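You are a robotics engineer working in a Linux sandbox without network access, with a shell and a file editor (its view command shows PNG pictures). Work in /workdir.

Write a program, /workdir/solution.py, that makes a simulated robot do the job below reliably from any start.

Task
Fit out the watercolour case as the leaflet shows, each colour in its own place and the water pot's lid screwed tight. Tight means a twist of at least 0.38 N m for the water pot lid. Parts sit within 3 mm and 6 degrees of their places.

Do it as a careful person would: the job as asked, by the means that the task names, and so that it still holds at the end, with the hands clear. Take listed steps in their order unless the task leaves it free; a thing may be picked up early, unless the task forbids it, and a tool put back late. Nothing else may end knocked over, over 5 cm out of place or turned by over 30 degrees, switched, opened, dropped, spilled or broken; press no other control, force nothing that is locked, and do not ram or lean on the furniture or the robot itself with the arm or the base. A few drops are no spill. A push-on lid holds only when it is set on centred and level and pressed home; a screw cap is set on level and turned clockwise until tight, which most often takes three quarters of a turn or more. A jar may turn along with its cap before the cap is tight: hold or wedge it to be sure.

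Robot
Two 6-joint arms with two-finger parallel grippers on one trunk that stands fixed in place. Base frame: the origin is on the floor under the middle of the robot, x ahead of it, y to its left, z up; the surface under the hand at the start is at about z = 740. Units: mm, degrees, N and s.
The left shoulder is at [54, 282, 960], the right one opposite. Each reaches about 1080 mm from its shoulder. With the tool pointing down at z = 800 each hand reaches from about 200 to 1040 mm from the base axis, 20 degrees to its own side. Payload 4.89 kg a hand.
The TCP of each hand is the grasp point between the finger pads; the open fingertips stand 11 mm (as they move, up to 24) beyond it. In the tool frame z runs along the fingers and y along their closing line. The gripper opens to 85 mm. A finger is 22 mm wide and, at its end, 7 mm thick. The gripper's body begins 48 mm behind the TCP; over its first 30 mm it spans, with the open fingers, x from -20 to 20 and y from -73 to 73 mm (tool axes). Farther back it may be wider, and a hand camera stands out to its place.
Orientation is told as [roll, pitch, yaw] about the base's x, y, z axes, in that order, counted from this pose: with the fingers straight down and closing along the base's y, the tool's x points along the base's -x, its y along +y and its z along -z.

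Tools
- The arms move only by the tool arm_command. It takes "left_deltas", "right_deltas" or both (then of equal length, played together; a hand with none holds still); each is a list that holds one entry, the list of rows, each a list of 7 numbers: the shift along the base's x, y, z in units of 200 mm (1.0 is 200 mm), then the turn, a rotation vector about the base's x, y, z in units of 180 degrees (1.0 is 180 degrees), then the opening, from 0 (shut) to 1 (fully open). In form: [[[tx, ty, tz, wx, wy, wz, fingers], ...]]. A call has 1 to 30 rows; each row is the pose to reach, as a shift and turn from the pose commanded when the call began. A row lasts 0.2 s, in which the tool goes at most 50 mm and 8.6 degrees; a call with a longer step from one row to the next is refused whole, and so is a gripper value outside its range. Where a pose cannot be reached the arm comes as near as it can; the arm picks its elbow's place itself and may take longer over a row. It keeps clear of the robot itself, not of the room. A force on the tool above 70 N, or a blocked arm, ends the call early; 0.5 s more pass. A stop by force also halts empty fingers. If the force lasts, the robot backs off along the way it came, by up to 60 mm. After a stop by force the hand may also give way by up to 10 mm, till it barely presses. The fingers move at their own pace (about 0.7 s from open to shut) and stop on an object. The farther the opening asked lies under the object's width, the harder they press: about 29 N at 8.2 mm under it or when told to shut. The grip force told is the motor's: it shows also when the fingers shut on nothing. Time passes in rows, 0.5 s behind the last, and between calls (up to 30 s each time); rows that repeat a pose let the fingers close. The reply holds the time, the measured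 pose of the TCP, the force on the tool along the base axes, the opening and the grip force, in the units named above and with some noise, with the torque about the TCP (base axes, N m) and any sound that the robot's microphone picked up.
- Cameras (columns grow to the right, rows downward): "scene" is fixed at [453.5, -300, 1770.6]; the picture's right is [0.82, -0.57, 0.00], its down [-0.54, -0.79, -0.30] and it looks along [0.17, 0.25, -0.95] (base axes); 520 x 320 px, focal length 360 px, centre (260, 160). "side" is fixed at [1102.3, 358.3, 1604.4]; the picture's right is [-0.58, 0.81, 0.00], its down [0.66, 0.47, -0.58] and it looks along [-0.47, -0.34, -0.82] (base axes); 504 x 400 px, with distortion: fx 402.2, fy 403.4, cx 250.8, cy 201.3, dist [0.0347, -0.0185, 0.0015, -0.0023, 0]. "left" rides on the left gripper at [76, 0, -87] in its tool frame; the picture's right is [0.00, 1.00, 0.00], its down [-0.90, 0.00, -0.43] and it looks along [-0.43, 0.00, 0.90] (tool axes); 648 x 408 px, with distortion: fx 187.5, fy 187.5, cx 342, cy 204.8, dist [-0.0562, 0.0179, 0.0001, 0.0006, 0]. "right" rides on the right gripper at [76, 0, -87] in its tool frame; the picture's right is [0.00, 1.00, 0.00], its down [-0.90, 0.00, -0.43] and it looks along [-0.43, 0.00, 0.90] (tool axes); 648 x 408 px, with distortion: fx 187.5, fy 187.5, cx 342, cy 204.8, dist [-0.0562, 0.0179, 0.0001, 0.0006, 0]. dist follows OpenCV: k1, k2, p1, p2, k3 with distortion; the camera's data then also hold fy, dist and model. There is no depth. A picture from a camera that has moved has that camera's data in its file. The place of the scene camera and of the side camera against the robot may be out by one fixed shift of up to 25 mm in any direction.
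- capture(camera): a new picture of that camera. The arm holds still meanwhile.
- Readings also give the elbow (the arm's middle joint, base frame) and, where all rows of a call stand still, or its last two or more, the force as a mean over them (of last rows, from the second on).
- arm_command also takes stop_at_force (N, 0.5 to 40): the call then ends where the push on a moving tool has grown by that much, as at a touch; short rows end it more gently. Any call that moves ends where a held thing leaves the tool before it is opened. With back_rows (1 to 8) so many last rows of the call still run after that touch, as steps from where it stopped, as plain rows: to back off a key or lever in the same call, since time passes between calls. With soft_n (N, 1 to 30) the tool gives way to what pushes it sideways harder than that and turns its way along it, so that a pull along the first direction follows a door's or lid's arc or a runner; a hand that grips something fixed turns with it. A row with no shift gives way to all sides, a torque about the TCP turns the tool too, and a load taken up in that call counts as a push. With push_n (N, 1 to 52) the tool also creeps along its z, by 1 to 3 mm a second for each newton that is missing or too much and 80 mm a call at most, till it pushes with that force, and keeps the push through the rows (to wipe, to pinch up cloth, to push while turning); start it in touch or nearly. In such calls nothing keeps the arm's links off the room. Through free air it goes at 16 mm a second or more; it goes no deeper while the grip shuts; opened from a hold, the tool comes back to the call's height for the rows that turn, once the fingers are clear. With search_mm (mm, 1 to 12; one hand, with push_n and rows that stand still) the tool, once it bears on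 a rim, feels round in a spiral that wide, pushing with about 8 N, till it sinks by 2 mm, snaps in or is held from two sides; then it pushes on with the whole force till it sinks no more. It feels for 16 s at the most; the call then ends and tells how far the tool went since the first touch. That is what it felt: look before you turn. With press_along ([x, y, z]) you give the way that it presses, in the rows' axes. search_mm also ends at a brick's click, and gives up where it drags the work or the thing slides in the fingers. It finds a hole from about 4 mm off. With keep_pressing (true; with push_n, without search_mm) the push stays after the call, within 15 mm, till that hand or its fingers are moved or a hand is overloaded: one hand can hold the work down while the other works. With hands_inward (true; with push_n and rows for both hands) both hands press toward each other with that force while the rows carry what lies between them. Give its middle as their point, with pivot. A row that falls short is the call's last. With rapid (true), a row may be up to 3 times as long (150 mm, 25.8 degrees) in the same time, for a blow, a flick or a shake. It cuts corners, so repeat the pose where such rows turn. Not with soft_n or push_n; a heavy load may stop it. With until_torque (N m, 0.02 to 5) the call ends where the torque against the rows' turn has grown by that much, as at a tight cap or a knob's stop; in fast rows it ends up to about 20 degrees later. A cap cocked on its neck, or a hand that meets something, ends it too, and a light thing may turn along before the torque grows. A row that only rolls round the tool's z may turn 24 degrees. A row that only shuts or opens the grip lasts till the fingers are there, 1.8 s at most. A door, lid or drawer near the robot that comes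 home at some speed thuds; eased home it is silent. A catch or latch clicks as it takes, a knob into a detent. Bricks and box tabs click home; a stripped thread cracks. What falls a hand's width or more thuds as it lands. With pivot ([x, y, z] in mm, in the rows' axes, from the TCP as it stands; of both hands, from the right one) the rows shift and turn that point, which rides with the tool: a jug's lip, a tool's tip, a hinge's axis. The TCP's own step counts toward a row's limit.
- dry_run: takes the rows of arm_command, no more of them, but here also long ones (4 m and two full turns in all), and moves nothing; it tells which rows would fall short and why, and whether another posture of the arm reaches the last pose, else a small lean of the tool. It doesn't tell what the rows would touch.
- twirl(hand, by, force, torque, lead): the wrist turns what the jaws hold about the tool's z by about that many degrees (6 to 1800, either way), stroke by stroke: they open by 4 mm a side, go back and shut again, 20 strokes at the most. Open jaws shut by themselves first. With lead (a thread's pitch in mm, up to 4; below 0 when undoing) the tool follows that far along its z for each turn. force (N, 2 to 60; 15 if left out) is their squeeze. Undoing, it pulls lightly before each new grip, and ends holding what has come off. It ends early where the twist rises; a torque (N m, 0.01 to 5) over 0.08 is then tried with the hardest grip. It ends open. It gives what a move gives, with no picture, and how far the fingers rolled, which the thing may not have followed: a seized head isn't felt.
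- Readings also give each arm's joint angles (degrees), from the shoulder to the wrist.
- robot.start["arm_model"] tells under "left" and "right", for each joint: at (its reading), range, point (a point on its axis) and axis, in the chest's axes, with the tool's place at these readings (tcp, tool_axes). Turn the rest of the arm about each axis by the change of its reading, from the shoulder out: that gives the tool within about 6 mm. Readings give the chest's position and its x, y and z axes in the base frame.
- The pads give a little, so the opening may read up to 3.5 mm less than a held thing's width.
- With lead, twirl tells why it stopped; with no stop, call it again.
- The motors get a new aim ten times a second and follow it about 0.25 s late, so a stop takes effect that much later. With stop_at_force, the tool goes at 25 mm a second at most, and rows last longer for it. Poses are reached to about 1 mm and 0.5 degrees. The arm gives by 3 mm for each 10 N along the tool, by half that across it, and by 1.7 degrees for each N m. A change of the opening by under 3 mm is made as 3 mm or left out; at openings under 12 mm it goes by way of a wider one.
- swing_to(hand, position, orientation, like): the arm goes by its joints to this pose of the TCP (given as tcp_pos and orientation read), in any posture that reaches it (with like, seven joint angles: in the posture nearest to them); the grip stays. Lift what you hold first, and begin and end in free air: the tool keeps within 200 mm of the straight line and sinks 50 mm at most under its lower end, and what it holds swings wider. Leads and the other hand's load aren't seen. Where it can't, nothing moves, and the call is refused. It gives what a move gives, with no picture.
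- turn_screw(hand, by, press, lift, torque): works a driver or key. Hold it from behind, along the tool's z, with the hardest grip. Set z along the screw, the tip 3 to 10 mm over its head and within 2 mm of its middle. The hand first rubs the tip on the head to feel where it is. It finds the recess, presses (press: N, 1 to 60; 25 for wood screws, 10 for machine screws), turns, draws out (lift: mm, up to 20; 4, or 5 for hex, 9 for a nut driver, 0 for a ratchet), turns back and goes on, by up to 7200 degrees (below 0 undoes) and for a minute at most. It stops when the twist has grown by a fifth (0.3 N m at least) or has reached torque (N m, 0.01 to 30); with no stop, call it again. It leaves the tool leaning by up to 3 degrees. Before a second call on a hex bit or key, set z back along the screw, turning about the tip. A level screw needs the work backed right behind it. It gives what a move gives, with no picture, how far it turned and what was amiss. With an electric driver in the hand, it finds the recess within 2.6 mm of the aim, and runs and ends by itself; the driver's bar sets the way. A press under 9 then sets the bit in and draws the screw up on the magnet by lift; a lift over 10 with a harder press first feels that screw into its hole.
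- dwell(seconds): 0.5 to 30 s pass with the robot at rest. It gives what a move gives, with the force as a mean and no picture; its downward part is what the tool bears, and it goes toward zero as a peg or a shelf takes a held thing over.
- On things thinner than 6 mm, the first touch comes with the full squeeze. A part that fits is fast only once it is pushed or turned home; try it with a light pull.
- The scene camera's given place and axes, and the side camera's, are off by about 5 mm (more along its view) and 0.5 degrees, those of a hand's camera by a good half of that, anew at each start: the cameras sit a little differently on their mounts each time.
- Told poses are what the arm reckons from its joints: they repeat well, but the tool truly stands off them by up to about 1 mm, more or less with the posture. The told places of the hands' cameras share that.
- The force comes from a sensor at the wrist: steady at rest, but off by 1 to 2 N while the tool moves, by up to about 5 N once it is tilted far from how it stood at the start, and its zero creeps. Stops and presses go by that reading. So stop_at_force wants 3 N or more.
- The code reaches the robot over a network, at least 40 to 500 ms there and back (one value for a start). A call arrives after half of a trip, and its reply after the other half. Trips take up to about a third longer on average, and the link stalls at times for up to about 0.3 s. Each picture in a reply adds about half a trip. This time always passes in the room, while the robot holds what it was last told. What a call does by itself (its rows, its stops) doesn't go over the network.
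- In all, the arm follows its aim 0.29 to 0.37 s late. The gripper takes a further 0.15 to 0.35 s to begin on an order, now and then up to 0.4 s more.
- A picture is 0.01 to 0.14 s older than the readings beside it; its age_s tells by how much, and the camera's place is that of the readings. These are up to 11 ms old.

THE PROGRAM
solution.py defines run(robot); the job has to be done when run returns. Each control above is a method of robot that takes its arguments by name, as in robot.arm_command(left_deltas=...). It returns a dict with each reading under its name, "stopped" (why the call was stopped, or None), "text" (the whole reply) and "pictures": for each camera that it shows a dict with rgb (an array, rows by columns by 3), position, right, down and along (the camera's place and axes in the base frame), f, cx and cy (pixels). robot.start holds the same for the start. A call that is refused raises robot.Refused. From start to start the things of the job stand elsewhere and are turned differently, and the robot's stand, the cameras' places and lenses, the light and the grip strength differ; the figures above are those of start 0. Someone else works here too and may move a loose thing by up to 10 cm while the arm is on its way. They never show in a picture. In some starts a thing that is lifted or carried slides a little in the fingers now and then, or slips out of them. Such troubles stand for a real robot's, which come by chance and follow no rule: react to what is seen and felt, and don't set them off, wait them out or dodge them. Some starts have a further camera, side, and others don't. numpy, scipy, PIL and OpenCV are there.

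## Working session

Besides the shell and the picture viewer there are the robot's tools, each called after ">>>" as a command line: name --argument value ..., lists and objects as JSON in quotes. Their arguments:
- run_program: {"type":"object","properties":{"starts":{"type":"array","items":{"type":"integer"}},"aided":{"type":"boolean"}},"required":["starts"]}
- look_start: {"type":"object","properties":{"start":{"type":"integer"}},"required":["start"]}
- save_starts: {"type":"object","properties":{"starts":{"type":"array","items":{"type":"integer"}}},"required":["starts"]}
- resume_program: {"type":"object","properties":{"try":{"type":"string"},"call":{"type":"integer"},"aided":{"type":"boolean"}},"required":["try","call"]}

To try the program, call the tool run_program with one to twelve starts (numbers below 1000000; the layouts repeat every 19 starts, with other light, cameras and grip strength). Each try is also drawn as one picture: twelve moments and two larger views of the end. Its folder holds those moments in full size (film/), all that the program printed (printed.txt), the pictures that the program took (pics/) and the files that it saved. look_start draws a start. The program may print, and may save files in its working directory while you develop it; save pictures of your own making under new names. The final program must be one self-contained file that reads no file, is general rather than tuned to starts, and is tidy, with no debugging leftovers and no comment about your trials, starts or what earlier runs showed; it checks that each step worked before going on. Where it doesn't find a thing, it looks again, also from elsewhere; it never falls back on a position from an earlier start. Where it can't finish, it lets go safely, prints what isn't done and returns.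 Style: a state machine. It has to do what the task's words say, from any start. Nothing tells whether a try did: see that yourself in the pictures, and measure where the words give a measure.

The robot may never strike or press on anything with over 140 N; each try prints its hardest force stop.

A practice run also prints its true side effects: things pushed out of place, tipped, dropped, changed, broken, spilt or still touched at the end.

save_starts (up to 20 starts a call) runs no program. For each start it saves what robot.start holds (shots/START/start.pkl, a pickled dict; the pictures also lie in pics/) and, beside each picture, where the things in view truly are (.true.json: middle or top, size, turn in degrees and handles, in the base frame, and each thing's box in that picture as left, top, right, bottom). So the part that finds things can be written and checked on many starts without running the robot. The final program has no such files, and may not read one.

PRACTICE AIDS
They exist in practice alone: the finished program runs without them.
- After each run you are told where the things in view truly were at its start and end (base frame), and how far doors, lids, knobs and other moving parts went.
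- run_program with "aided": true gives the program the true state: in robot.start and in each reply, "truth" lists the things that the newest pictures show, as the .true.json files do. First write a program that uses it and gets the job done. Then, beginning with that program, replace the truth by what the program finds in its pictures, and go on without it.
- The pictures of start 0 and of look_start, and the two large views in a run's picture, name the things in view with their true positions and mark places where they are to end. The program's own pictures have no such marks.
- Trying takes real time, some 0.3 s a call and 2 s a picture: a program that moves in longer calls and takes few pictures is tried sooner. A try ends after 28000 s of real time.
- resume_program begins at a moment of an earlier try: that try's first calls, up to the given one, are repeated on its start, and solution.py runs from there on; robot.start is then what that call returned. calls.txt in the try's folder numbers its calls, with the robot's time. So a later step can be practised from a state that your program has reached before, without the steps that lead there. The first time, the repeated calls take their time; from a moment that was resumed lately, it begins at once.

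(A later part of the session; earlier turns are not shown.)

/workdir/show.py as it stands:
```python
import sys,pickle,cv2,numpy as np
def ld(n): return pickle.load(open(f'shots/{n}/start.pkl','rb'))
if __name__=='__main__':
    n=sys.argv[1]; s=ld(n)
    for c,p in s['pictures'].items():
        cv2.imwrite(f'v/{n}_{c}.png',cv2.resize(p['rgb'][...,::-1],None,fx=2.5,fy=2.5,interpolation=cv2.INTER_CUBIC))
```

View /workdir/v/0_scene.png

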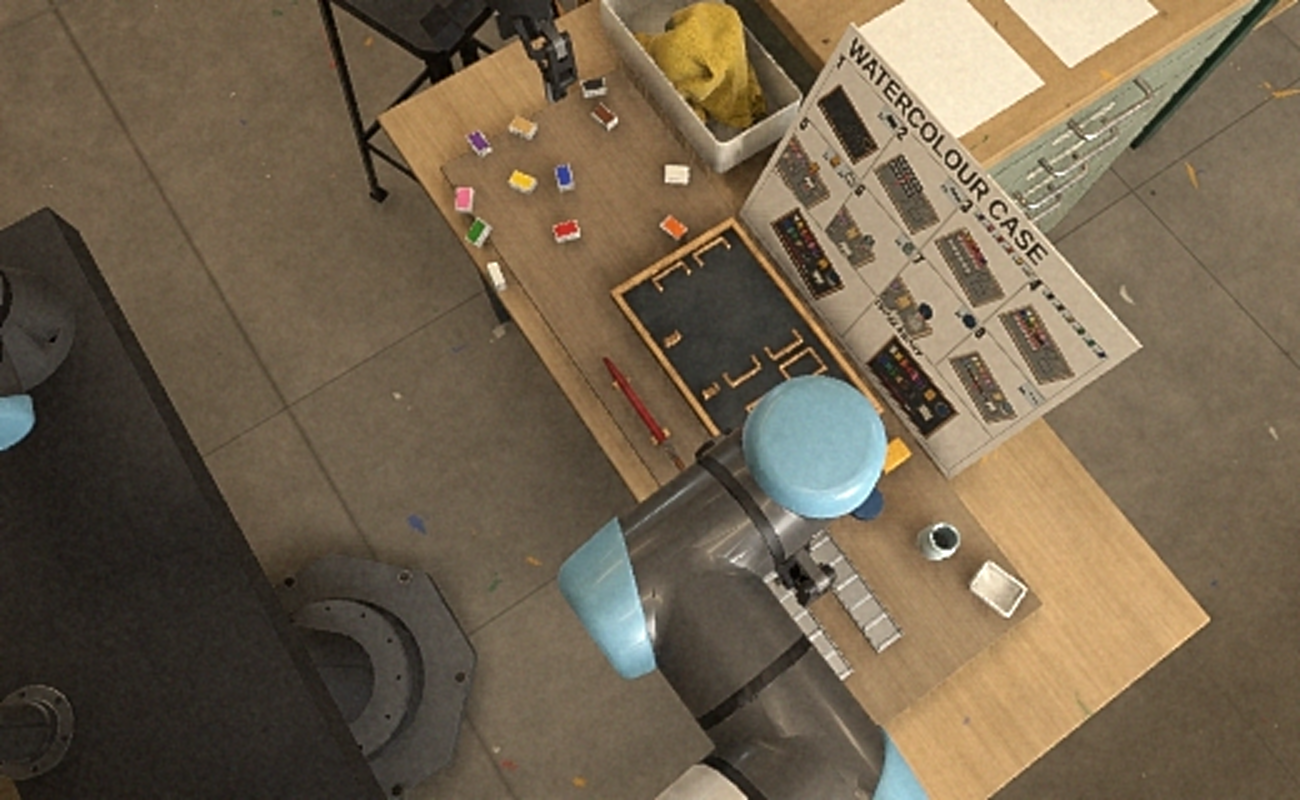

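View /workdir/v/0_right.png

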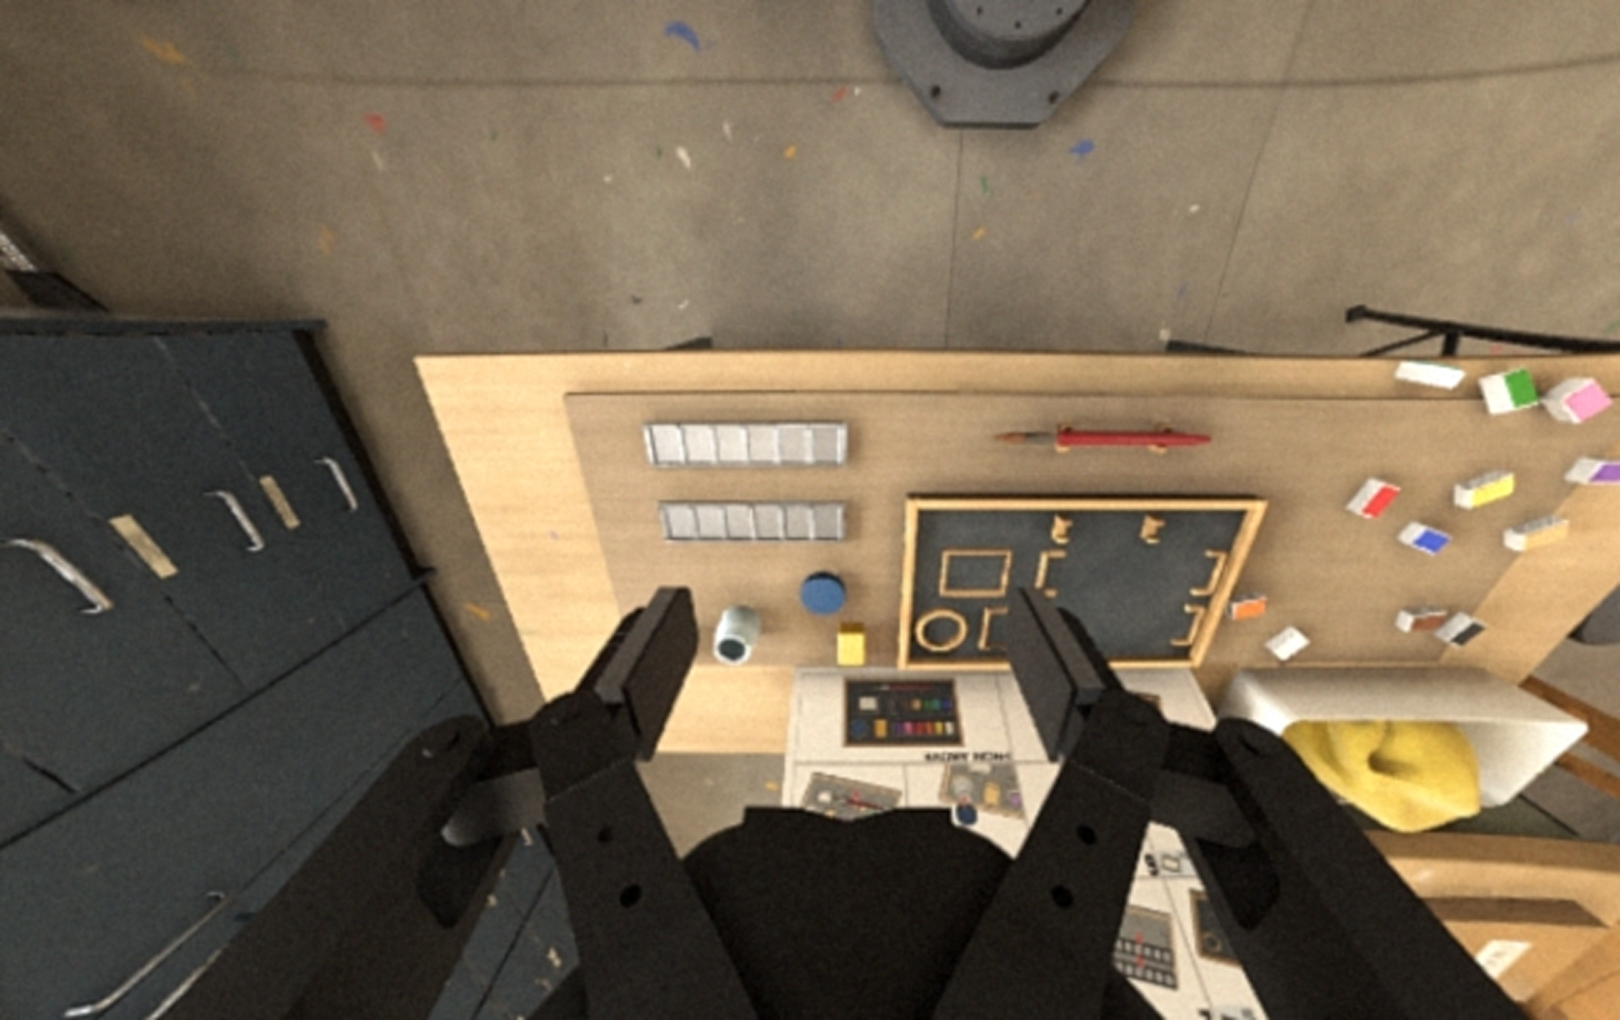

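View /workdir/v/0_left.png

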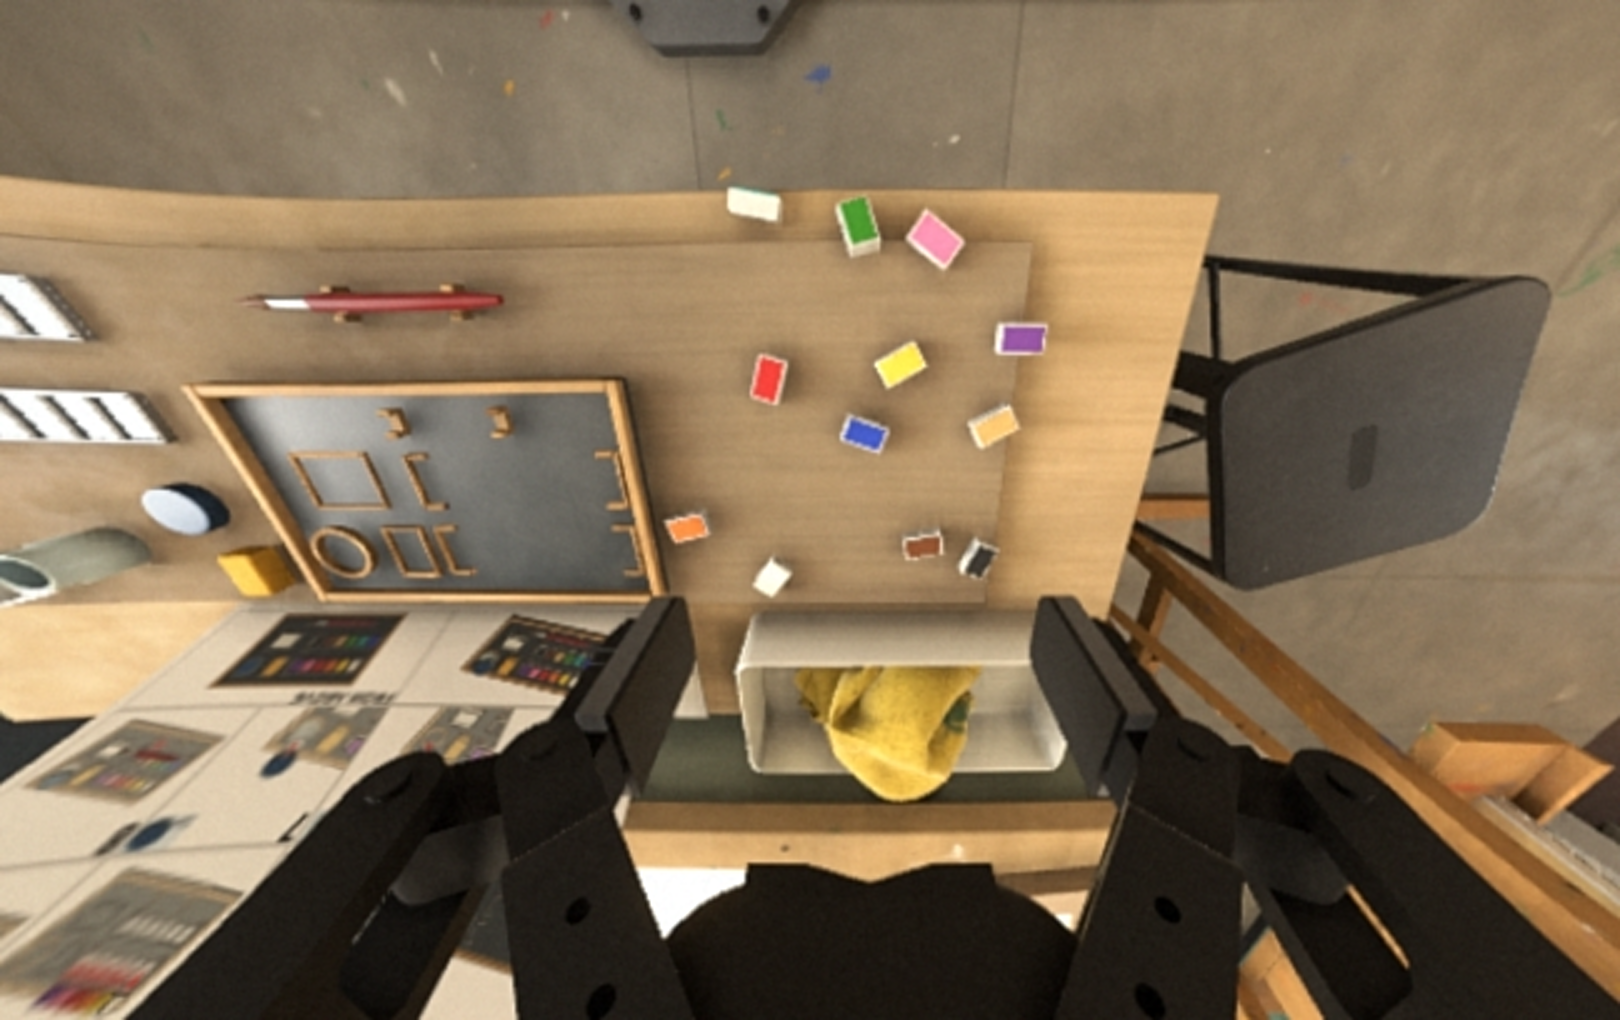

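View /workdir/v/0_side.png

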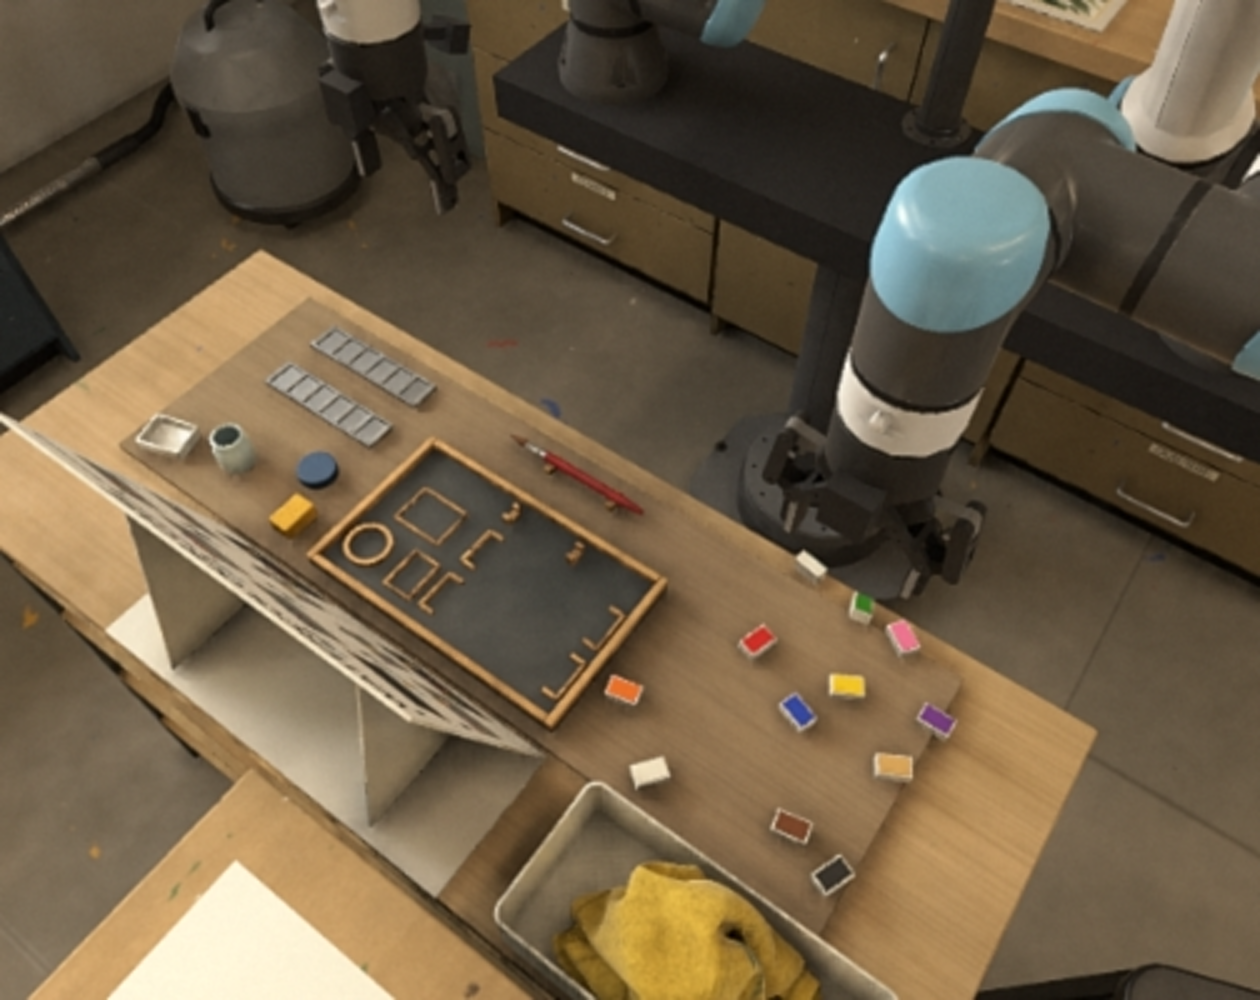

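```bash
cd /workdir; python3 - <<'E'
from show import *
for cam in ['scene','side','left','right']:
  for part,rng in enumerate([range(0,9),range(9,19)]):
    ims=[]
    for n in rng:
        s=ld(n)
        im=s['pictures'][cam]['rgb'][...,::-1].copy()
        H,W={'scene':(320,520),'side':(400,504)}.get(cam,(408,648))
        if im.shape[:2]!=(H,W): print(n,cam,im.shape); im=cv2.resize(im,(W,H))
        cv2.putText(im,str(n),(5,25),0,0.9,(0,255,255),2)
        ims.append(im)
    while len(ims)%3: ims.append(ims[0]*0)
    cv2.imwrite(f'v/all_{cam}_{part}.png',np.vstack([np.hstack(ims[i:i+3]) for i in range(0,len(ims),3)]))
for n in range(19):
    s=ld(n)
    print(n,s['left_tcp_pos'],s['right_tcp_pos'],s['left_orientation'],s['chest position'],[(c,np.round(p['position']).tolist(),p['f'],p['rgb'].shape[:2]) for c,p in s['pictures'].items() if c in('scene','side')], s['pictures']['left']['f'],s['pictures']['left']['cx'],s['pictures']['left']['dist'])
E
```

```text
0 [695.7, 257.0, 1004.2] [597.0, -258.1, 1024.4] [0.0, 0.1, 0.1] [-0.1, 0.1, 960.1] [('scene', [454.0, -300.0, 1771.0], 360.2, (320, 520)), ('side', [1102.0, 358.0, 1604.0], 402.2, (400, 504))] 187.5 342.0 [-0.0562  0.0179  0.0001  0.0006  0.    ]
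1 [547.7, 117.4, 1025.1] [502.6, -372.1, 1065.7] [0.0, 0.0, 0.0] [-0.0, 0.2, 960.0] [('scene', [737.0, -318.0, 2230.0], 376.3, (320, 520)), ('side', [-106.0, -980.0, 1709.0], 528.5, (400, 504))] 187.5 342.0 [-0.0562  0.0179  0.0001  0.0006  0.    ]
2 [541.2, 247.7, 1035.0] [578.6, -259.8, 1034.3] [0.0, 0.0, 0.0] [-0.2, -0.1, 959.9] [('scene', [833.0, 412.0, 2110.0], 405.0, (320, 520)), ('side', [120.0, -652.0, 1368.0], 455.7, (400, 504))] 187.5 342.0 [-0.0562  0.0179  0.0001  0.0006  0.    ]
3 [564.9, 279.9, 1058.1] [656.1, -303.8, 1035.1] [0.0, 0.0, 0.0] [-0.1, 0.1, 960.0] [('scene', [811.0, 226.0, 2207.0], 420.1, (320, 520)), ('side', [300.0, 14.0, 1852.0], 515.6, (400, 504))] 187.5 342.0 [-0.0562  0.0179  0.0001  0.0006  0.    ]
4 [491.3, 269.9, 1094.5] [661.5, -197.0, 989.8] [0.0, 0.0, 0.1] [-0.1, -0.1, 959.9] [('scene', [919.0, 90.0, 1839.0], 427.5, (320, 520)), ('side', [35.0, 1023.0, 2094.0], 528.5, (400, 504))] 187.5 342.0 [-0.0562  0.0179  0.0001  0.0006  0.    ]
5 [554.4, 355.5, 1023.9] [544.0, -137.5, 987.1] [0.0, 0.0, 0.0] [0.0, 0.2, 960.0] [('scene', [908.0, -168.0, 1816.0], 357.3, (320, 520)), ('side', [215.0, -249.0, 2143.0], 528.5, (400, 504))] 187.5 342.0 [-0.0562  0.0179  0.0001  0.0006  0.    ]
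6 [592.8, 323.0, 1082.5] [623.3, -204.0, 1059.5] [0.0, 0.0, 0.0] [-0.0, -0.0, 960.0] [('scene', [989.0, -137.0, 1802.0], 337.9, (320, 520)), ('side', [61.0, -875.0, 1538.0], 528.5, (400, 504))] 187.5 342.0 [-0.0562  0.0179  0.0001  0.0006  0.    ]
7 [592.3, 246.4, 1086.7] [529.7, -183.5, 1015.7] [0.0, 0.0, 0.0] [-0.0, 0.1, 960.0] [('scene', [786.0, -97.0, 2178.0], 439.6, (320, 520)), ('side', [195.0, 697.0, 1421.0], 452.4, (400, 504))] 187.5 342.0 [-0.0562  0.0179  0.0001  0.0006  0.    ]
8 [519.7, 210.2, 1082.4] [528.0, -188.5, 1023.8] [0.0, 0.0, 0.0] [-0.1, -0.2, 959.9] [('scene', [484.0, -28.0, 1843.0], 439.6, (320, 520)), ('side', [1226.0, -272.0, 1620.0], 363.0, (400, 504))] 187.5 342.0 [-0.0562  0.0179  0.0001  0.0006  0.    ]
9 [553.3, 87.9, 1043.3] [611.9, -320.9, 1011.7] [0.0, 0.0, 0.0] [0.1, 0.0, 960.0] [('scene', [929.0, -26.0, 1814.0], 436.5, (320, 520)), ('side', [96.0, -1274.0, 1217.0], 528.5, (400, 504))] 187.5 342.0 [-0.0562  0.0179  0.0001  0.0006  0.    ]
10 [582.3, 293.5, 1061.1] [565.0, -219.0, 1004.6] [0.0, -0.1, 0.1] [0.0, -0.0, 960.0] [('scene', [875.0, 79.0, 1856.0], 427.7, (320, 520)), ('side', [109.0, 770.0, 1440.0], 452.3, (400, 504))] 187.5 342.0 [-0.0562  0.0179  0.0001  0.0006  0.    ]
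11 [622.0, 330.9, 1028.1] [543.6, -137.5, 1093.6] [0.0, 0.0, 0.0] [0.0, 0.1, 960.0] [('scene', [760.0, 26.0, 1861.0], 294.4, (320, 520)), ('side', [408.0, -819.0, 1204.0], 451.6, (400, 504))] 187.5 342.0 [-0.0562  0.0179  0.0001  0.0006  0.    ]
12 [509.4, 233.4, 1082.6] [568.4, -276.7, 1091.8] [0.0, 0.0, 0.0] [0.0, 0.1, 959.9] [('scene', [319.0, 6.0, 1829.0], 396.4, (320, 520)), ('side', [137.0, -734.0, 1400.0], 448.8, (400, 504))] 187.5 342.0 [-0.0562  0.0179  0.0001  0.0006  0.    ]
13 [585.2, 162.8, 1078.0] [602.8, -348.5, 986.0] [0.0, 0.0, 0.0] [-0.1, 0.0, 959.9] [('scene', [466.0, -355.0, 1822.0], 378.5, (320, 520)), ('side', [1245.0, -600.0, 1564.0], 389.7, (400, 504))] 187.5 342.0 [-0.0562  0.0179  0.0001  0.0006  0.    ]
14 [621.3, 335.8, 1008.7] [603.2, -299.5, 1014.3] [0.0, 0.0, 0.0] [0.1, -0.1, 959.9] [('scene', [502.0, -161.0, 1808.0], 333.7, (320, 520)), ('side', [1023.0, 802.0, 1363.0], 405.8, (400, 504))] 187.5 342.0 [-0.0562  0.0179  0.0001  0.0006  0.    ]
15 [587.2, 192.8, 1083.5] [663.3, -281.8, 990.8] [0.0, 0.0, 0.0] [0.1, 0.2, 960.0] [('scene', [299.0, -144.0, 1799.0], 384.0, (320, 520)), ('side', [286.0, -759.0, 1429.0], 528.5, (400, 504))] 187.5 342.0 [-0.0562  0.0179  0.0001  0.0006  0.    ]
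16 [536.1, 164.2, 1059.0] [649.3, -421.7, 1047.3] [0.0, 0.0, 0.0] [0.1, -0.1, 959.9] [('scene', [446.0, -232.0, 1875.0], 404.7, (320, 520)), ('side', [1130.0, -555.0, 1682.0], 370.5, (400, 504))] 187.5 342.0 [-0.0562  0.0179  0.0001  0.0006  0.    ]
17 [606.9, 287.7, 1029.4] [542.4, -141.1, 1014.9] [0.0, 0.1, 0.1] [-0.1, -0.1, 960.1] [('scene', [772.0, 39.0, 1861.0], 435.4, (320, 520)), ('side', [68.0, -535.0, 1966.0], 528.5, (400, 504))] 187.5 342.0 [-0.0562  0.0179  0.0001  0.0006  0.    ]
18 [511.6, 228.3, 1031.9] [539.7, -149.9, 1015.3] [0.0, 0.0, 0.0] [-0.0, 0.2, 960.1] [('scene', [935.0, 79.0, 2197.0], 439.6, (320, 520)), ('side', [329.0, 867.0, 1427.0], 452.6, (400, 504))] 187.5 342.0 [-0.0562  0.0179  0.0001  0.0006  0.    ]
```

View /workdir/v/all_scene_0.png

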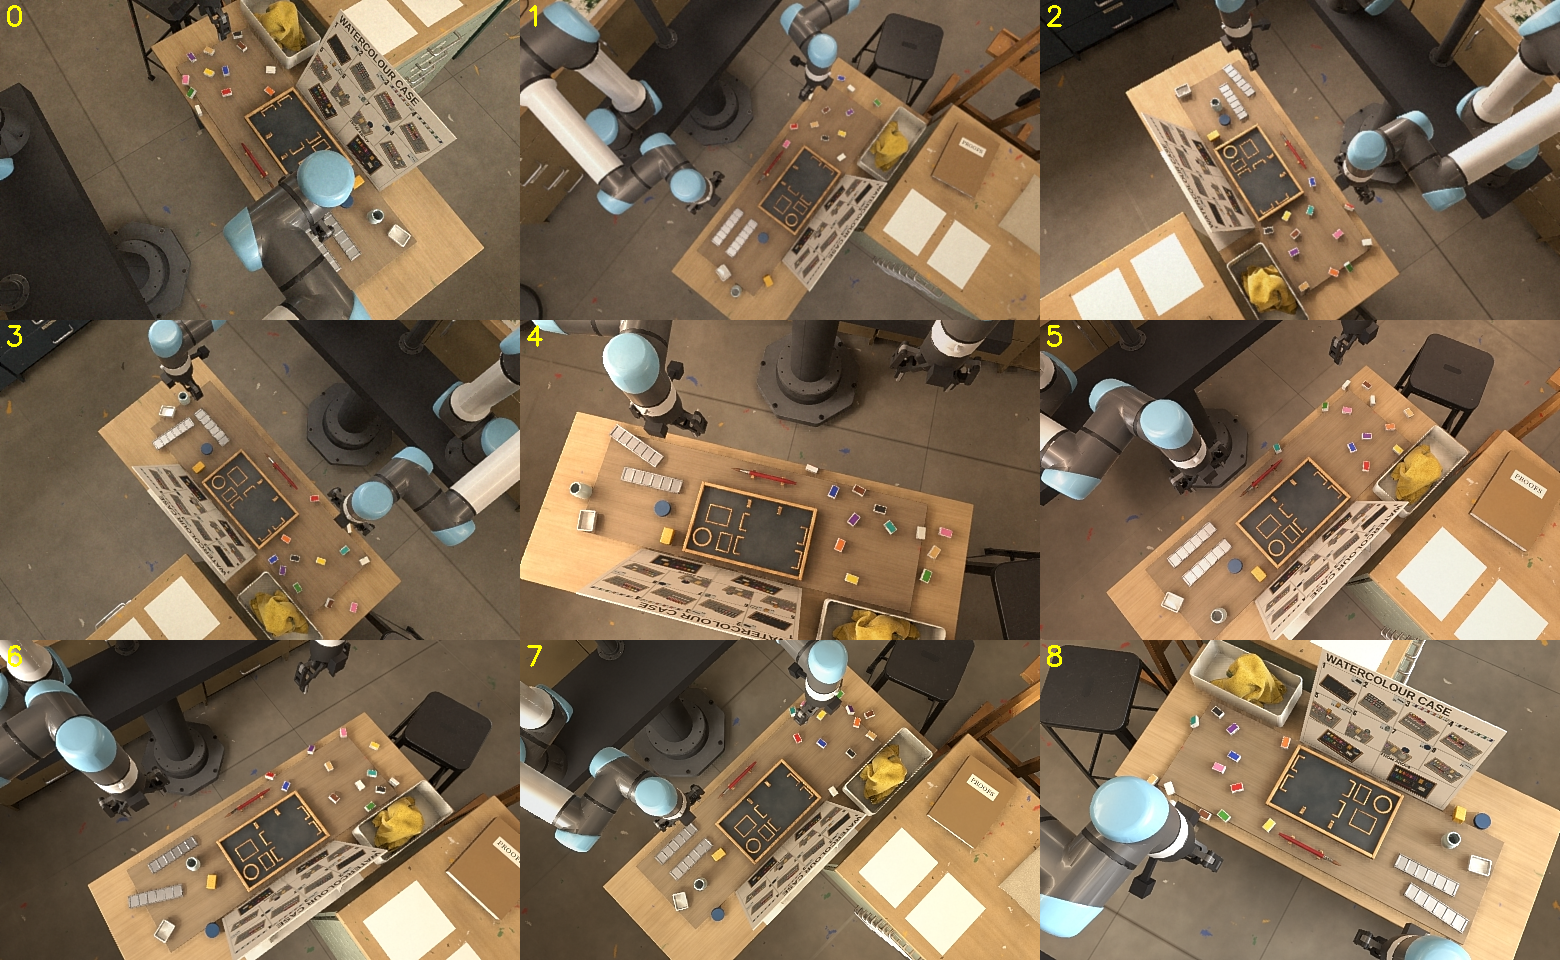

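View /workdir/v/all_scene_1.png

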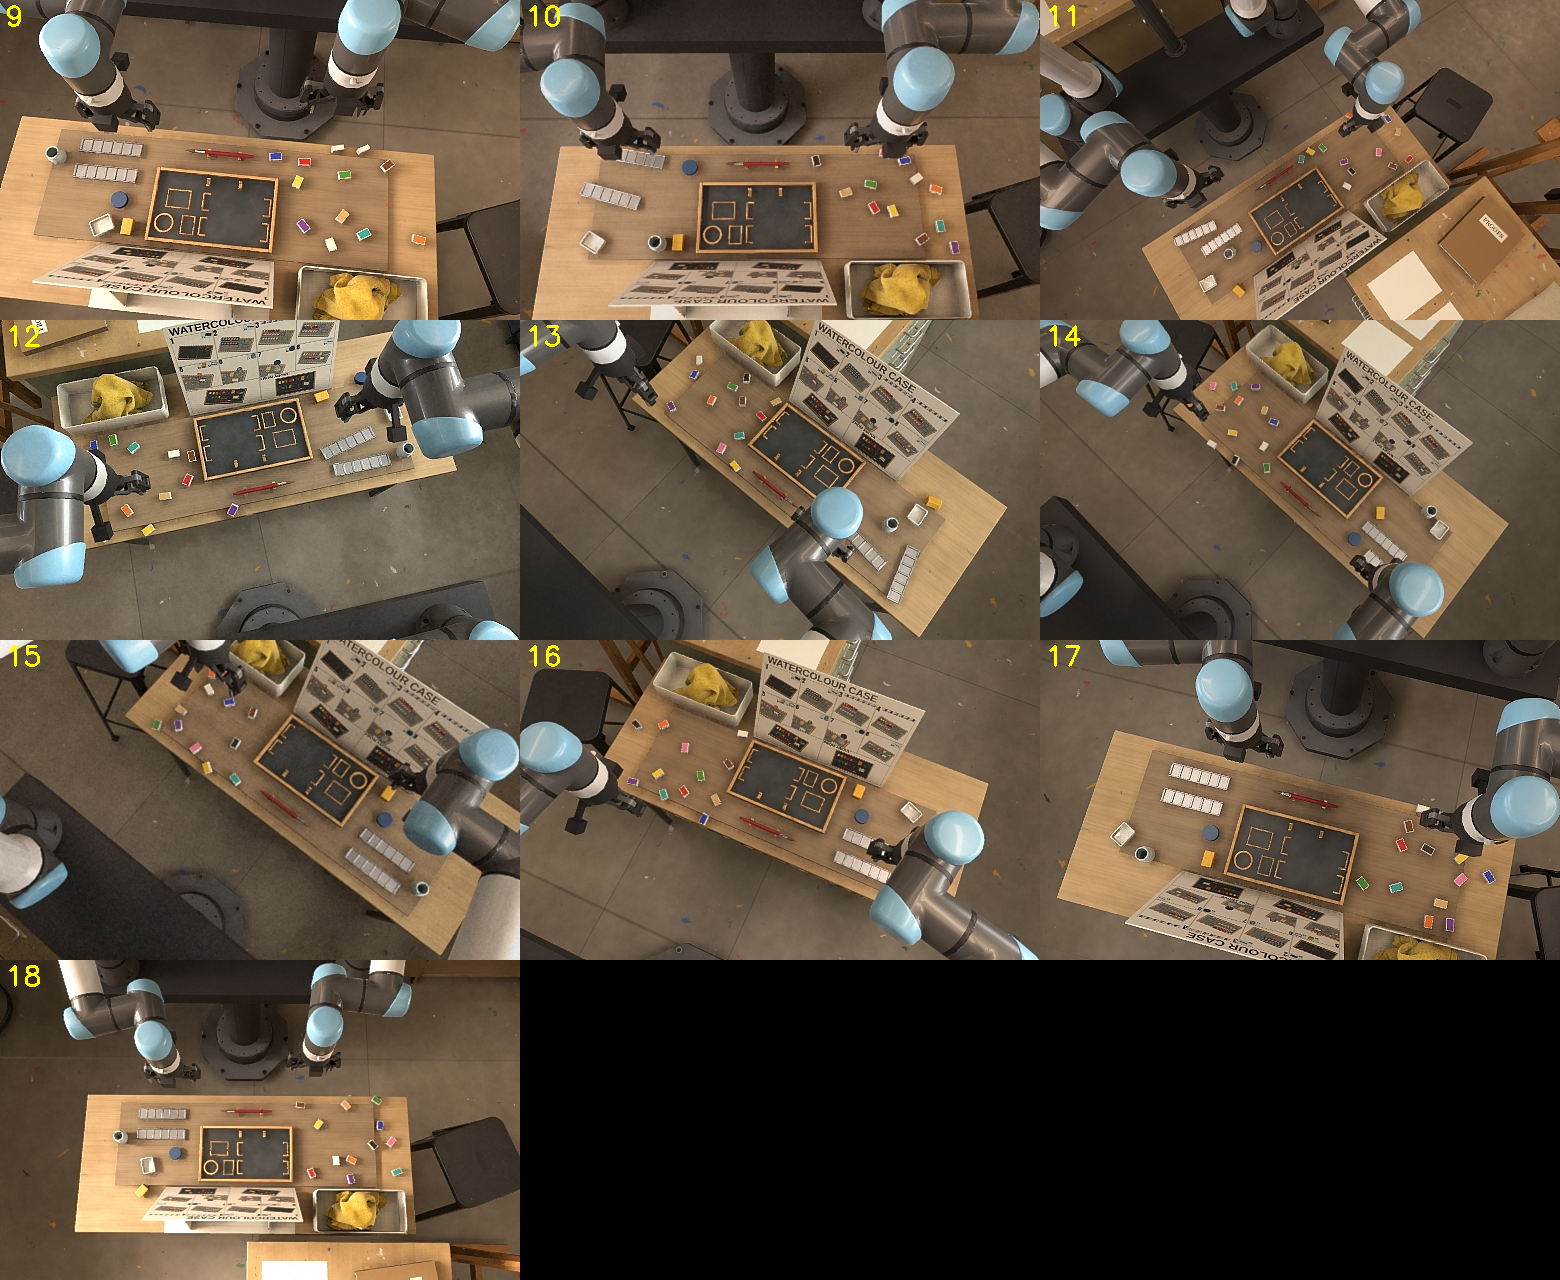

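```bash
cd /workdir; cat > solution.py <<'E'
import numpy as np, pickle
from scipy.spatial.transform import Rotation as Rot
R0=np.diag([-1.,1,-1])
def rot(o): return Rot.from_euler('xyz',o,degrees=True)
class A:
    def __init__(s,robot):
        s.r=robot; s.last=robot.start
    def move(s,h,p,o=None,w=1.0,**kw):
        p0=np.array(s.last[h+'_tcp_pos']); r0=rot(s.last[h+'_orientation'])
        dp=np.array(p)-p0; dr=(rot(o)*r0.inv()).as_rotvec(degrees=True) if o is not None else np.zeros(3)
        n=int(max(1,np.ceil(np.linalg.norm(dp)/40),np.ceil(np.linalg.norm(dr)/8)))
        rows=[[*(dp*k/n/200),*(dr*k/n/180),w] for k in range(1,n+1)]
        rows=[[float(x) for x in r] for r in rows]
        s.last=s.r.arm_command(**{h+'_deltas':[rows]},**kw)
        print(h,p,o,'->',s.last[h+'_tcp_pos'],s.last[h+'_orientation'],s.last['stopped'],list(s.last['pictures']),s.last['t'])
        return s.last
def run(robot):
    a=A(robot)
    print(robot.start.get('truth'))
    print([x for x in dir(robot) if not x.startswith('_')])
    r=a.move('left',[650,400,1050],[0,0,0])
    print(r['text'])
    a.move('right',[700,-80,1000],[0,-50,0])
    P=[]
    P.append(robot.capture(camera='right'))
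    print(P[-1]['text'],P[-1].keys())
    for x,z in [(800,900),(850,1000)]:
        for y in [40,-40,-120,-200]:
            a.move('right',[x,y,z],[0,-55,0],stop_at_force=8)
            P.append(robot.capture(camera='right'))
    pickle.dump(P,open('P.pkl','wb'))
E
```

```text
(no output)
```

>>> run_program --starts '[0]' --aided true

```text
start 0: the program ran to its end; ended at 48 s after 19 calls; force stops 0; side effects: none; picture: runs/002_start0/film.png
truly, at the start (base frame, mm): watercolour case middle [765.0, -60.0, 760.0], turned -90.0 degrees; pan rail middle [630.0, -345.0, 753.0], turned -90.0 degrees; white paint pan middle [837.0, 186.0, 756.0], turned 53.0 degrees; yellow paint pan middle [666.0, 286.0, 756.0], turned 30.0 degrees; orange paint pan middle [789.0, 123.0, 756.0], turned -166.0 degrees; red paint pan middle [675.0, 196.0, 756.0], turned -107.0 degrees; pink paint pan middle [591.0, 305.0, 756.0], turned -35.0 degrees; purple paint pan middle [649.0, 366.0, 756.0], turned -180.0 degrees; pan rail middle [700.0, -345.0, 753.0], turned -90.0 degrees; blue paint pan middle [714.0, 262.0, 756.0], turned 160.0 degrees; teal paint pan middle [570.0, 194.0, 749.0], turned 118.0 degrees; green paint pan middle [583.0, 258.0, 753.0], turned 105.0 degrees; beige paint pan middle [709.0, 355.0, 756.0], turned -151.0 degrees; brown paint pan middle [806.0, 309.0, 756.0], turned 12.0 degrees; black paint pan middle [820.0, 356.0, 756.0], turned 68.0 degrees; china mixing dish middle [834.0, -445.0, 756.0], turned -73.0 degrees
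truly, at the end (base frame, mm): watercolour case middle [765.0, -60.0, 760.0], turned -90.0 degrees; pan rail middle [630.0, -345.0, 753.0], turned -90.0 degrees; white paint pan middle [837.0, 186.0, 756.0], turned 53.0 degrees; yellow paint pan middle [666.0, 286.0, 756.0], turned 30.0 degrees; orange paint pan middle [789.0, 123.0, 756.0], turned -166.0 degrees; red paint pan middle [675.0, 196.0, 756.0], turned -107.0 degrees; pink paint pan middle [591.0, 305.0, 756.0], turned -35.0 degrees; purple paint pan middle [649.0, 366.0, 756.0], turned -180.0 degrees; pan rail middle [700.0, -345.0, 753.0], turned -90.0 degrees; blue paint pan middle [714.0, 262.0, 756.0], turned 160.0 degrees; teal paint pan middle [570.0, 194.0, 749.0], turned 118.0 degrees; green paint pan middle [583.0, 258.0, 753.0], turned 105.0 degrees; beige paint pan middle [709.0, 355.0, 756.0], turned -151.0 degrees; brown paint pan middle [806.0, 309.0, 756.0], turned 12.0 degrees; black paint pan middle [820.0, 356.0, 756.0], turned 68.0 degrees; china mixing dish middle [834.0, -445.0, 756.0], turned -73.0 degrees
foot_top_z': [740.0, 759.0]}, {'name': 'green paint pan', 'centre': [583.0, 258.0, 753.0], 'size': [19.0, 30.0, 14.0], 'yaw': 105.0, 'tilt': 27, 'foot_top_z': [739.0, 767.0]}, {'name': 'beige paint pan', 'centre': [709.0, 355.0, 756.0], 'size': [19.0, 30.0, 14.0], 'yaw': -151.0, 'tilt': 0, 'foot_top_z': [749.0, 763.0]}, {'name': 'brown paint pan', 'centre': [806.0, 309.0, 756.0], 'size': [19.0, 30.0, 14.0], 'yaw': 12.0, 'tilt': 0, 'foot_top_z': [749.0, 763.0]}, {'name': 'black paint pan', 'centre': [820.0, 356.0, 756.0], 'size': [19.0, 30.0, 14.0], 'yaw': 68.0, 'tilt': 0, 'foot_top_z': [749.0, 763.0]}, {'name': 'china mixing dish', 'centre': [834.0, -445.0, 756.0], 'size': [52.0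, 40.0, 15.0], 'yaw': -73.0, 'tilt': 0, 'foot_top_z': [749.0, 764.0]}]
['Refused', 'start']
left [650, 400, 1050] [0, 0, 0] -> [649.8, 400.3, 1050.2] [-0.1, 0.0, 0.1] None [] 1.7
t: 1.7
left_tcp_pos: [649.8, 400.3, 1050.2]
left_orientation: [-0.1, 0.0, 0.1]
left_force: [0.6, -0.6, -0.3]
left_wrist_torque: [0.09, 0.06, 0.01]
left_width: 85.3
left_grasp_force: 0.0
left_joint angles: [-11.2, 12.5, 0.0, 89.7, 102.1, 89.9, -11.2]
left_elbow: [151.1, 431.1, 1375.1]
right_tcp_pos: [597.0, -258.1, 1024.5]
right_orientation: [0.0, 0.0, 0.0]
right_force: [0.1, 0.0, -0.1]
right_wrist_torque: [0.01, 0.01, -0.01]
right_width: 85.3
right_grasp_force: 0.1
right_joint angles: [3.0, 9.4, 0.0, 97.4, 106.8, 90.0, 2.9]
right_elbow: [129.0, -409.1, 1378.9]
left joints allow a turn about the tool's z of: [160.0, -180.0]
chest position: [-0.1, 0.1, 960.1]
chest axes: [[1.0, 0.0001, 0.0], [-0.0001, 1.0, 0.0], [0.0, 0.0, 1.0]]
right [700, -80, 1000] [0, -50, 0] -> [699.6, -80.2, 1000.0] [-0.2, -49.9, -0.1] None [] 3.8
taken dict_keys(['stopped', 'text', 'taken', 'truth', 'pictures'])
right [800, 40, 900] [0, -55, 0] -> [799.7, 40.6, 900.5] [0.4, -54.9, 0.1] None [] 12.1
right [800, -40, 900] [0, -55, 0] -> [800.8, -40.2, 899.5] [0.1, -55.3, 0.0] None [] 16.2
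right [800, -120, 900] [0, -55, 0] -> [799.7, -120.3, 899.8] [-0.3, -55.1, 0.1] None [] 20.2
right [800, -200, 900] [0, -55, 0] -> [800.8, -199.4, 900.2] [0.1, -54.7, -0.3] None [] 24.2
right [850, 40, 1000] [0, -55, 0] -> [849.0, 39.3, 1000.3] [-0.4, -55.1, 0.2] None [] 35.7
right [850, -40, 1000] [0, -55, 0] -> [850.6, -39.6, 999.6] [-0.4, -55.1, 0.7] None [] 39.7
right [850, -120, 1000] [0, -55, 0] -> [850.2, -120.2, 1000.1] [0.8, -55.0, -0.8] None [] 43.8
right [850, -200, 1000] [0, -55, 0] -> [849.2, -199.9, 1000.2] [0.0, -54.7, -0.1] None [] 47.8
```

```bash
cd /workdir; ls -R runs/002_start0; cat runs/002_start0/calls.txt; head -c 1500 runs/002_start0/printed.txt; python3 - <<'E'
import pickle,cv2,numpy as np
P=pickle.load(open('runs/002_start0/P.pkl','rb'))
print(P[0]['truth'])
ims=[p['pictures']['right']['rgb'][:260,:,::-1] for p in P]
cv2.imwrite('v/a.png',np.vstack([np.hstack(ims[i:i+3]) for i in range(0,9,3)]))
E
```

```text
runs/002_start0:
P.pkl
calls.txt
film
film.png
pics
printed.txt
solution.py

runs/002_start0/film:
00_0s.png
01_0s.png
02_12s.png
03_12s.png
04_20s.png
05_20s.png
06_36s.png
07_36s.png
08_44s.png
09_44s.png
10_48s.png
11_48s.png

runs/002_start0/pics:
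000_left.json
000_left.png
000_right.json
000_right.png
000_scene.json
000_scene.png
000_side.json
000_side.png
003_right.json
003_right.png
006_right.json
006_right.png
008_right.json
008_right.png
011_right.json
011_right.png
013_right.json
013_right.png
016_right.json
016_right.png
018_right.json
018_right.png
021_right.json
021_right.png
023_right.json
023_right.png
1 1.7 s arm_command
2 3.8 s arm_command
3 3.9 s capture
4 12.1 s arm_command
5 12.2 s capture
6 16.2 s arm_command
7 16.2 s capture
8 20.2 s arm_command
9 20.3 s capture
10 24.2 s arm_command
11 24.3 s capture
12 35.7 s arm_command
13 35.8 s capture
14 39.7 s arm_command
15 39.8 s capture
16 43.8 s arm_command
17 43.9 s capture
18 47.8 s arm_command
19 47.9 s capture
[{'name': 'watercolour case', 'centre': [765.0, -60.0, 760.0], 'size': [306.0, 184.0, 22.0], 'yaw': -90.0, 'tilt': 0, 'foot_top_z': [749.0, 771.0]}, {'name': 'pan rail', 'centre': [630.0, -345.0, 753.0], 'size': [161.0, 37.0, 8.0], 'yaw': -90.0, 'tilt': 0, 'foot_top_z': [749.0, 757.0]}, {'name': 'white paint pan', 'centre': [837.0, 186.0, 756.0], 'size': [19.0, 30.0, 14.0], 'yaw': 53.0, 'tilt': 0, 'foot_top_z': [749.0, 763.0]}, {'name': 'yellow paint pan', 'centre': [666.0, 286.0, 756.0], 'size': [19.0, 30.0, 14.0], 'yaw': 30.0, 'tilt': 0, 'foot_top_z': [749.0, 763.0]}, {'name': 'orange paint pan', 'centre': [789.0, 123.0, 756.0], 'size': [19.0, 30.0, 14.0], 'yaw': -166.0, 'tilt': 0, 'foot_top_z': [749.0, 763.0]}, {'name': 'red paint pan', 'centre': [675.0, 196.0, 756.0], 'size': [19.0, 30.0, 14.0], 'yaw': -107.0, 'tilt': 0, 'foot_top_z': [749.0, 763.0]}, {'name': 'pink paint pan', 'centre': [591.0, 305.0, 756.0], 'size': [19.0, 30.0, 14.0], 'yaw': -35.0, 'tilt': 0, 'foot_top_z': [749.0, 763.0]}, {'name': 'purple paint pan', 'centre': [649.0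, 366.0, 756.0], 'size': [19.0, 30.0, 14.0], 'yaw': -180.0, 'tilt': 0, 'foot_top_z': [749.0, 763.0]}, {'name': 'pan rail', 'centre': [700.0, -345.0, 753.0], 'size': [161.0, 37.0, 8.0], 'yaw': -90.0, 'tilt': 0, 'foot_top_z': [749.0, 757.0]}, {'name': 'blue paint pan', 'centre': [714.0, 262.0, 756.0], 'size': [19.0, 30.0, 14.0], 'yaw': 160.0, 'tilt': 0, 'foot_top_z': [749.0, 763.0]}, {'name': 'teal paint pan', 'centre': [570.0, 194.0, 749.0][{'name': 'watercolour case', 'centre': [765.0, -60.0, 760.0], 'size': [306.0, 184.0, 22.0], 'yaw': -90.0, 'tilt': 0, 'foot_top_z': [749.0, 771.0]}, {'name': 'pan rail', 'centre': [630.0, -345.0, 753.0], 'size': [161.0, 37.0, 8.0], 'yaw': -90.0, 'tilt': 0, 'foot_top_z': [749.0, 757.0]}, {'name': 'white paint pan', 'centre': [837.0, 186.0, 756.0], 'size': [19.0, 30.0, 14.0], 'yaw': 53.0, 'tilt': 0, 'foot_top_z': [749.0, 763.0]}, {'name': 'yellow paint pan', 'centre': [666.0, 286.0, 756.0], 'size': [19.0, 30.0, 14.0], 'yaw': 30.0, 'tilt': 0, 'foot_top_z': [749.0, 763.0]}, {'name': 'orange paint pan', 'centre': [789.0, 123.0, 756.0], 'size': [19.0, 30.0, 14.0], 'yaw': -166.0, 'tilt': 0, 'foot_top_z': [749.0, 763.0]}, {'name': 'red paint pan', 'centre': [675.0, 196.0, 756.0], 'size': [19.0, 30.0, 14.0], 'yaw': -107.0, 'tilt': 0, 'foot_top_z': [749.0, 763.0]}, {'name': 'pink paint pan', 'centre': [591.0, 305.0, 756.0], 'size': [19.0, 30.0, 14.0], 'yaw': -35.0, 'tilt': 0, 'foot_top_z': [749.0, 763.0]}, {'name': 'purple paint pan', 'centre': [649.0, 366.0, 756.0], 'size': [19.0, 30.0, 14.0], 'yaw': -180.0, 'tilt': 0, 'foot_top_z': [749.0, 763.0]}, {'name': 'pan rail', 'centre': [700.0, -345.0, 753.0], 'size': [161.0, 37.0, 8.0], 'yaw': -90.0, 'tilt': 0, 'foot_top_z': [749.0, 757.0]}, {'name': 'blue paint pan', 'centre': [714.0, 262.0, 756.0],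 'size': [19.0, 30.0, 14.0], 'yaw': 160.0, 'tilt': 0, 'foot_top_z': [749.0, 763.0]}, {'name': 'teal paint pan', 'centre': [570.0, 194.0, 749.0], 'size': [19.0, 30.0, 14.0], 'yaw': 118.0, 'tilt': 90, 'foot_top_z': [740.0, 759.0]}, {'name': 'green paint pan', 'centre': [583.0, 258.0, 753.0], 'size': [19.0, 30.0, 14.0], 'yaw': 105.0, 'tilt': 27, 'foot_top_z': [739.0, 767.0]}, {'name': 'beige paint pan', 'centre': [709.0, 355.0, 756.0], 'size': [19.0, 30.0, 14.0], 'yaw': -151.0, 'tilt': 0, 'foot_top_z': [749.0, 763.0]}, {'name': 'brown paint pan', 'centre': [806.0, 309.0, 756.0], 'size': [19.0, 30.0, 14.0], 'yaw': 12.0, 'tilt': 0, 'foot_top_z': [749.0, 763.0]}, {'name': 'black paint pan', 'centre': [820.0, 356.0, 756.0], 'size': [19.0, 30.0, 14.0], 'yaw': 68.0, 'tilt': 0, 'foot_top_z': [749.0, 763.0]}, {'name': 'china mixing dish', 'centre': [834.0, -445.0, 756.0], 'size': [52.0, 40.0, 15.0], 'yaw': -73.0, 'tilt': 0, 'foot_top_z': [749.0, 764.0]}]
```

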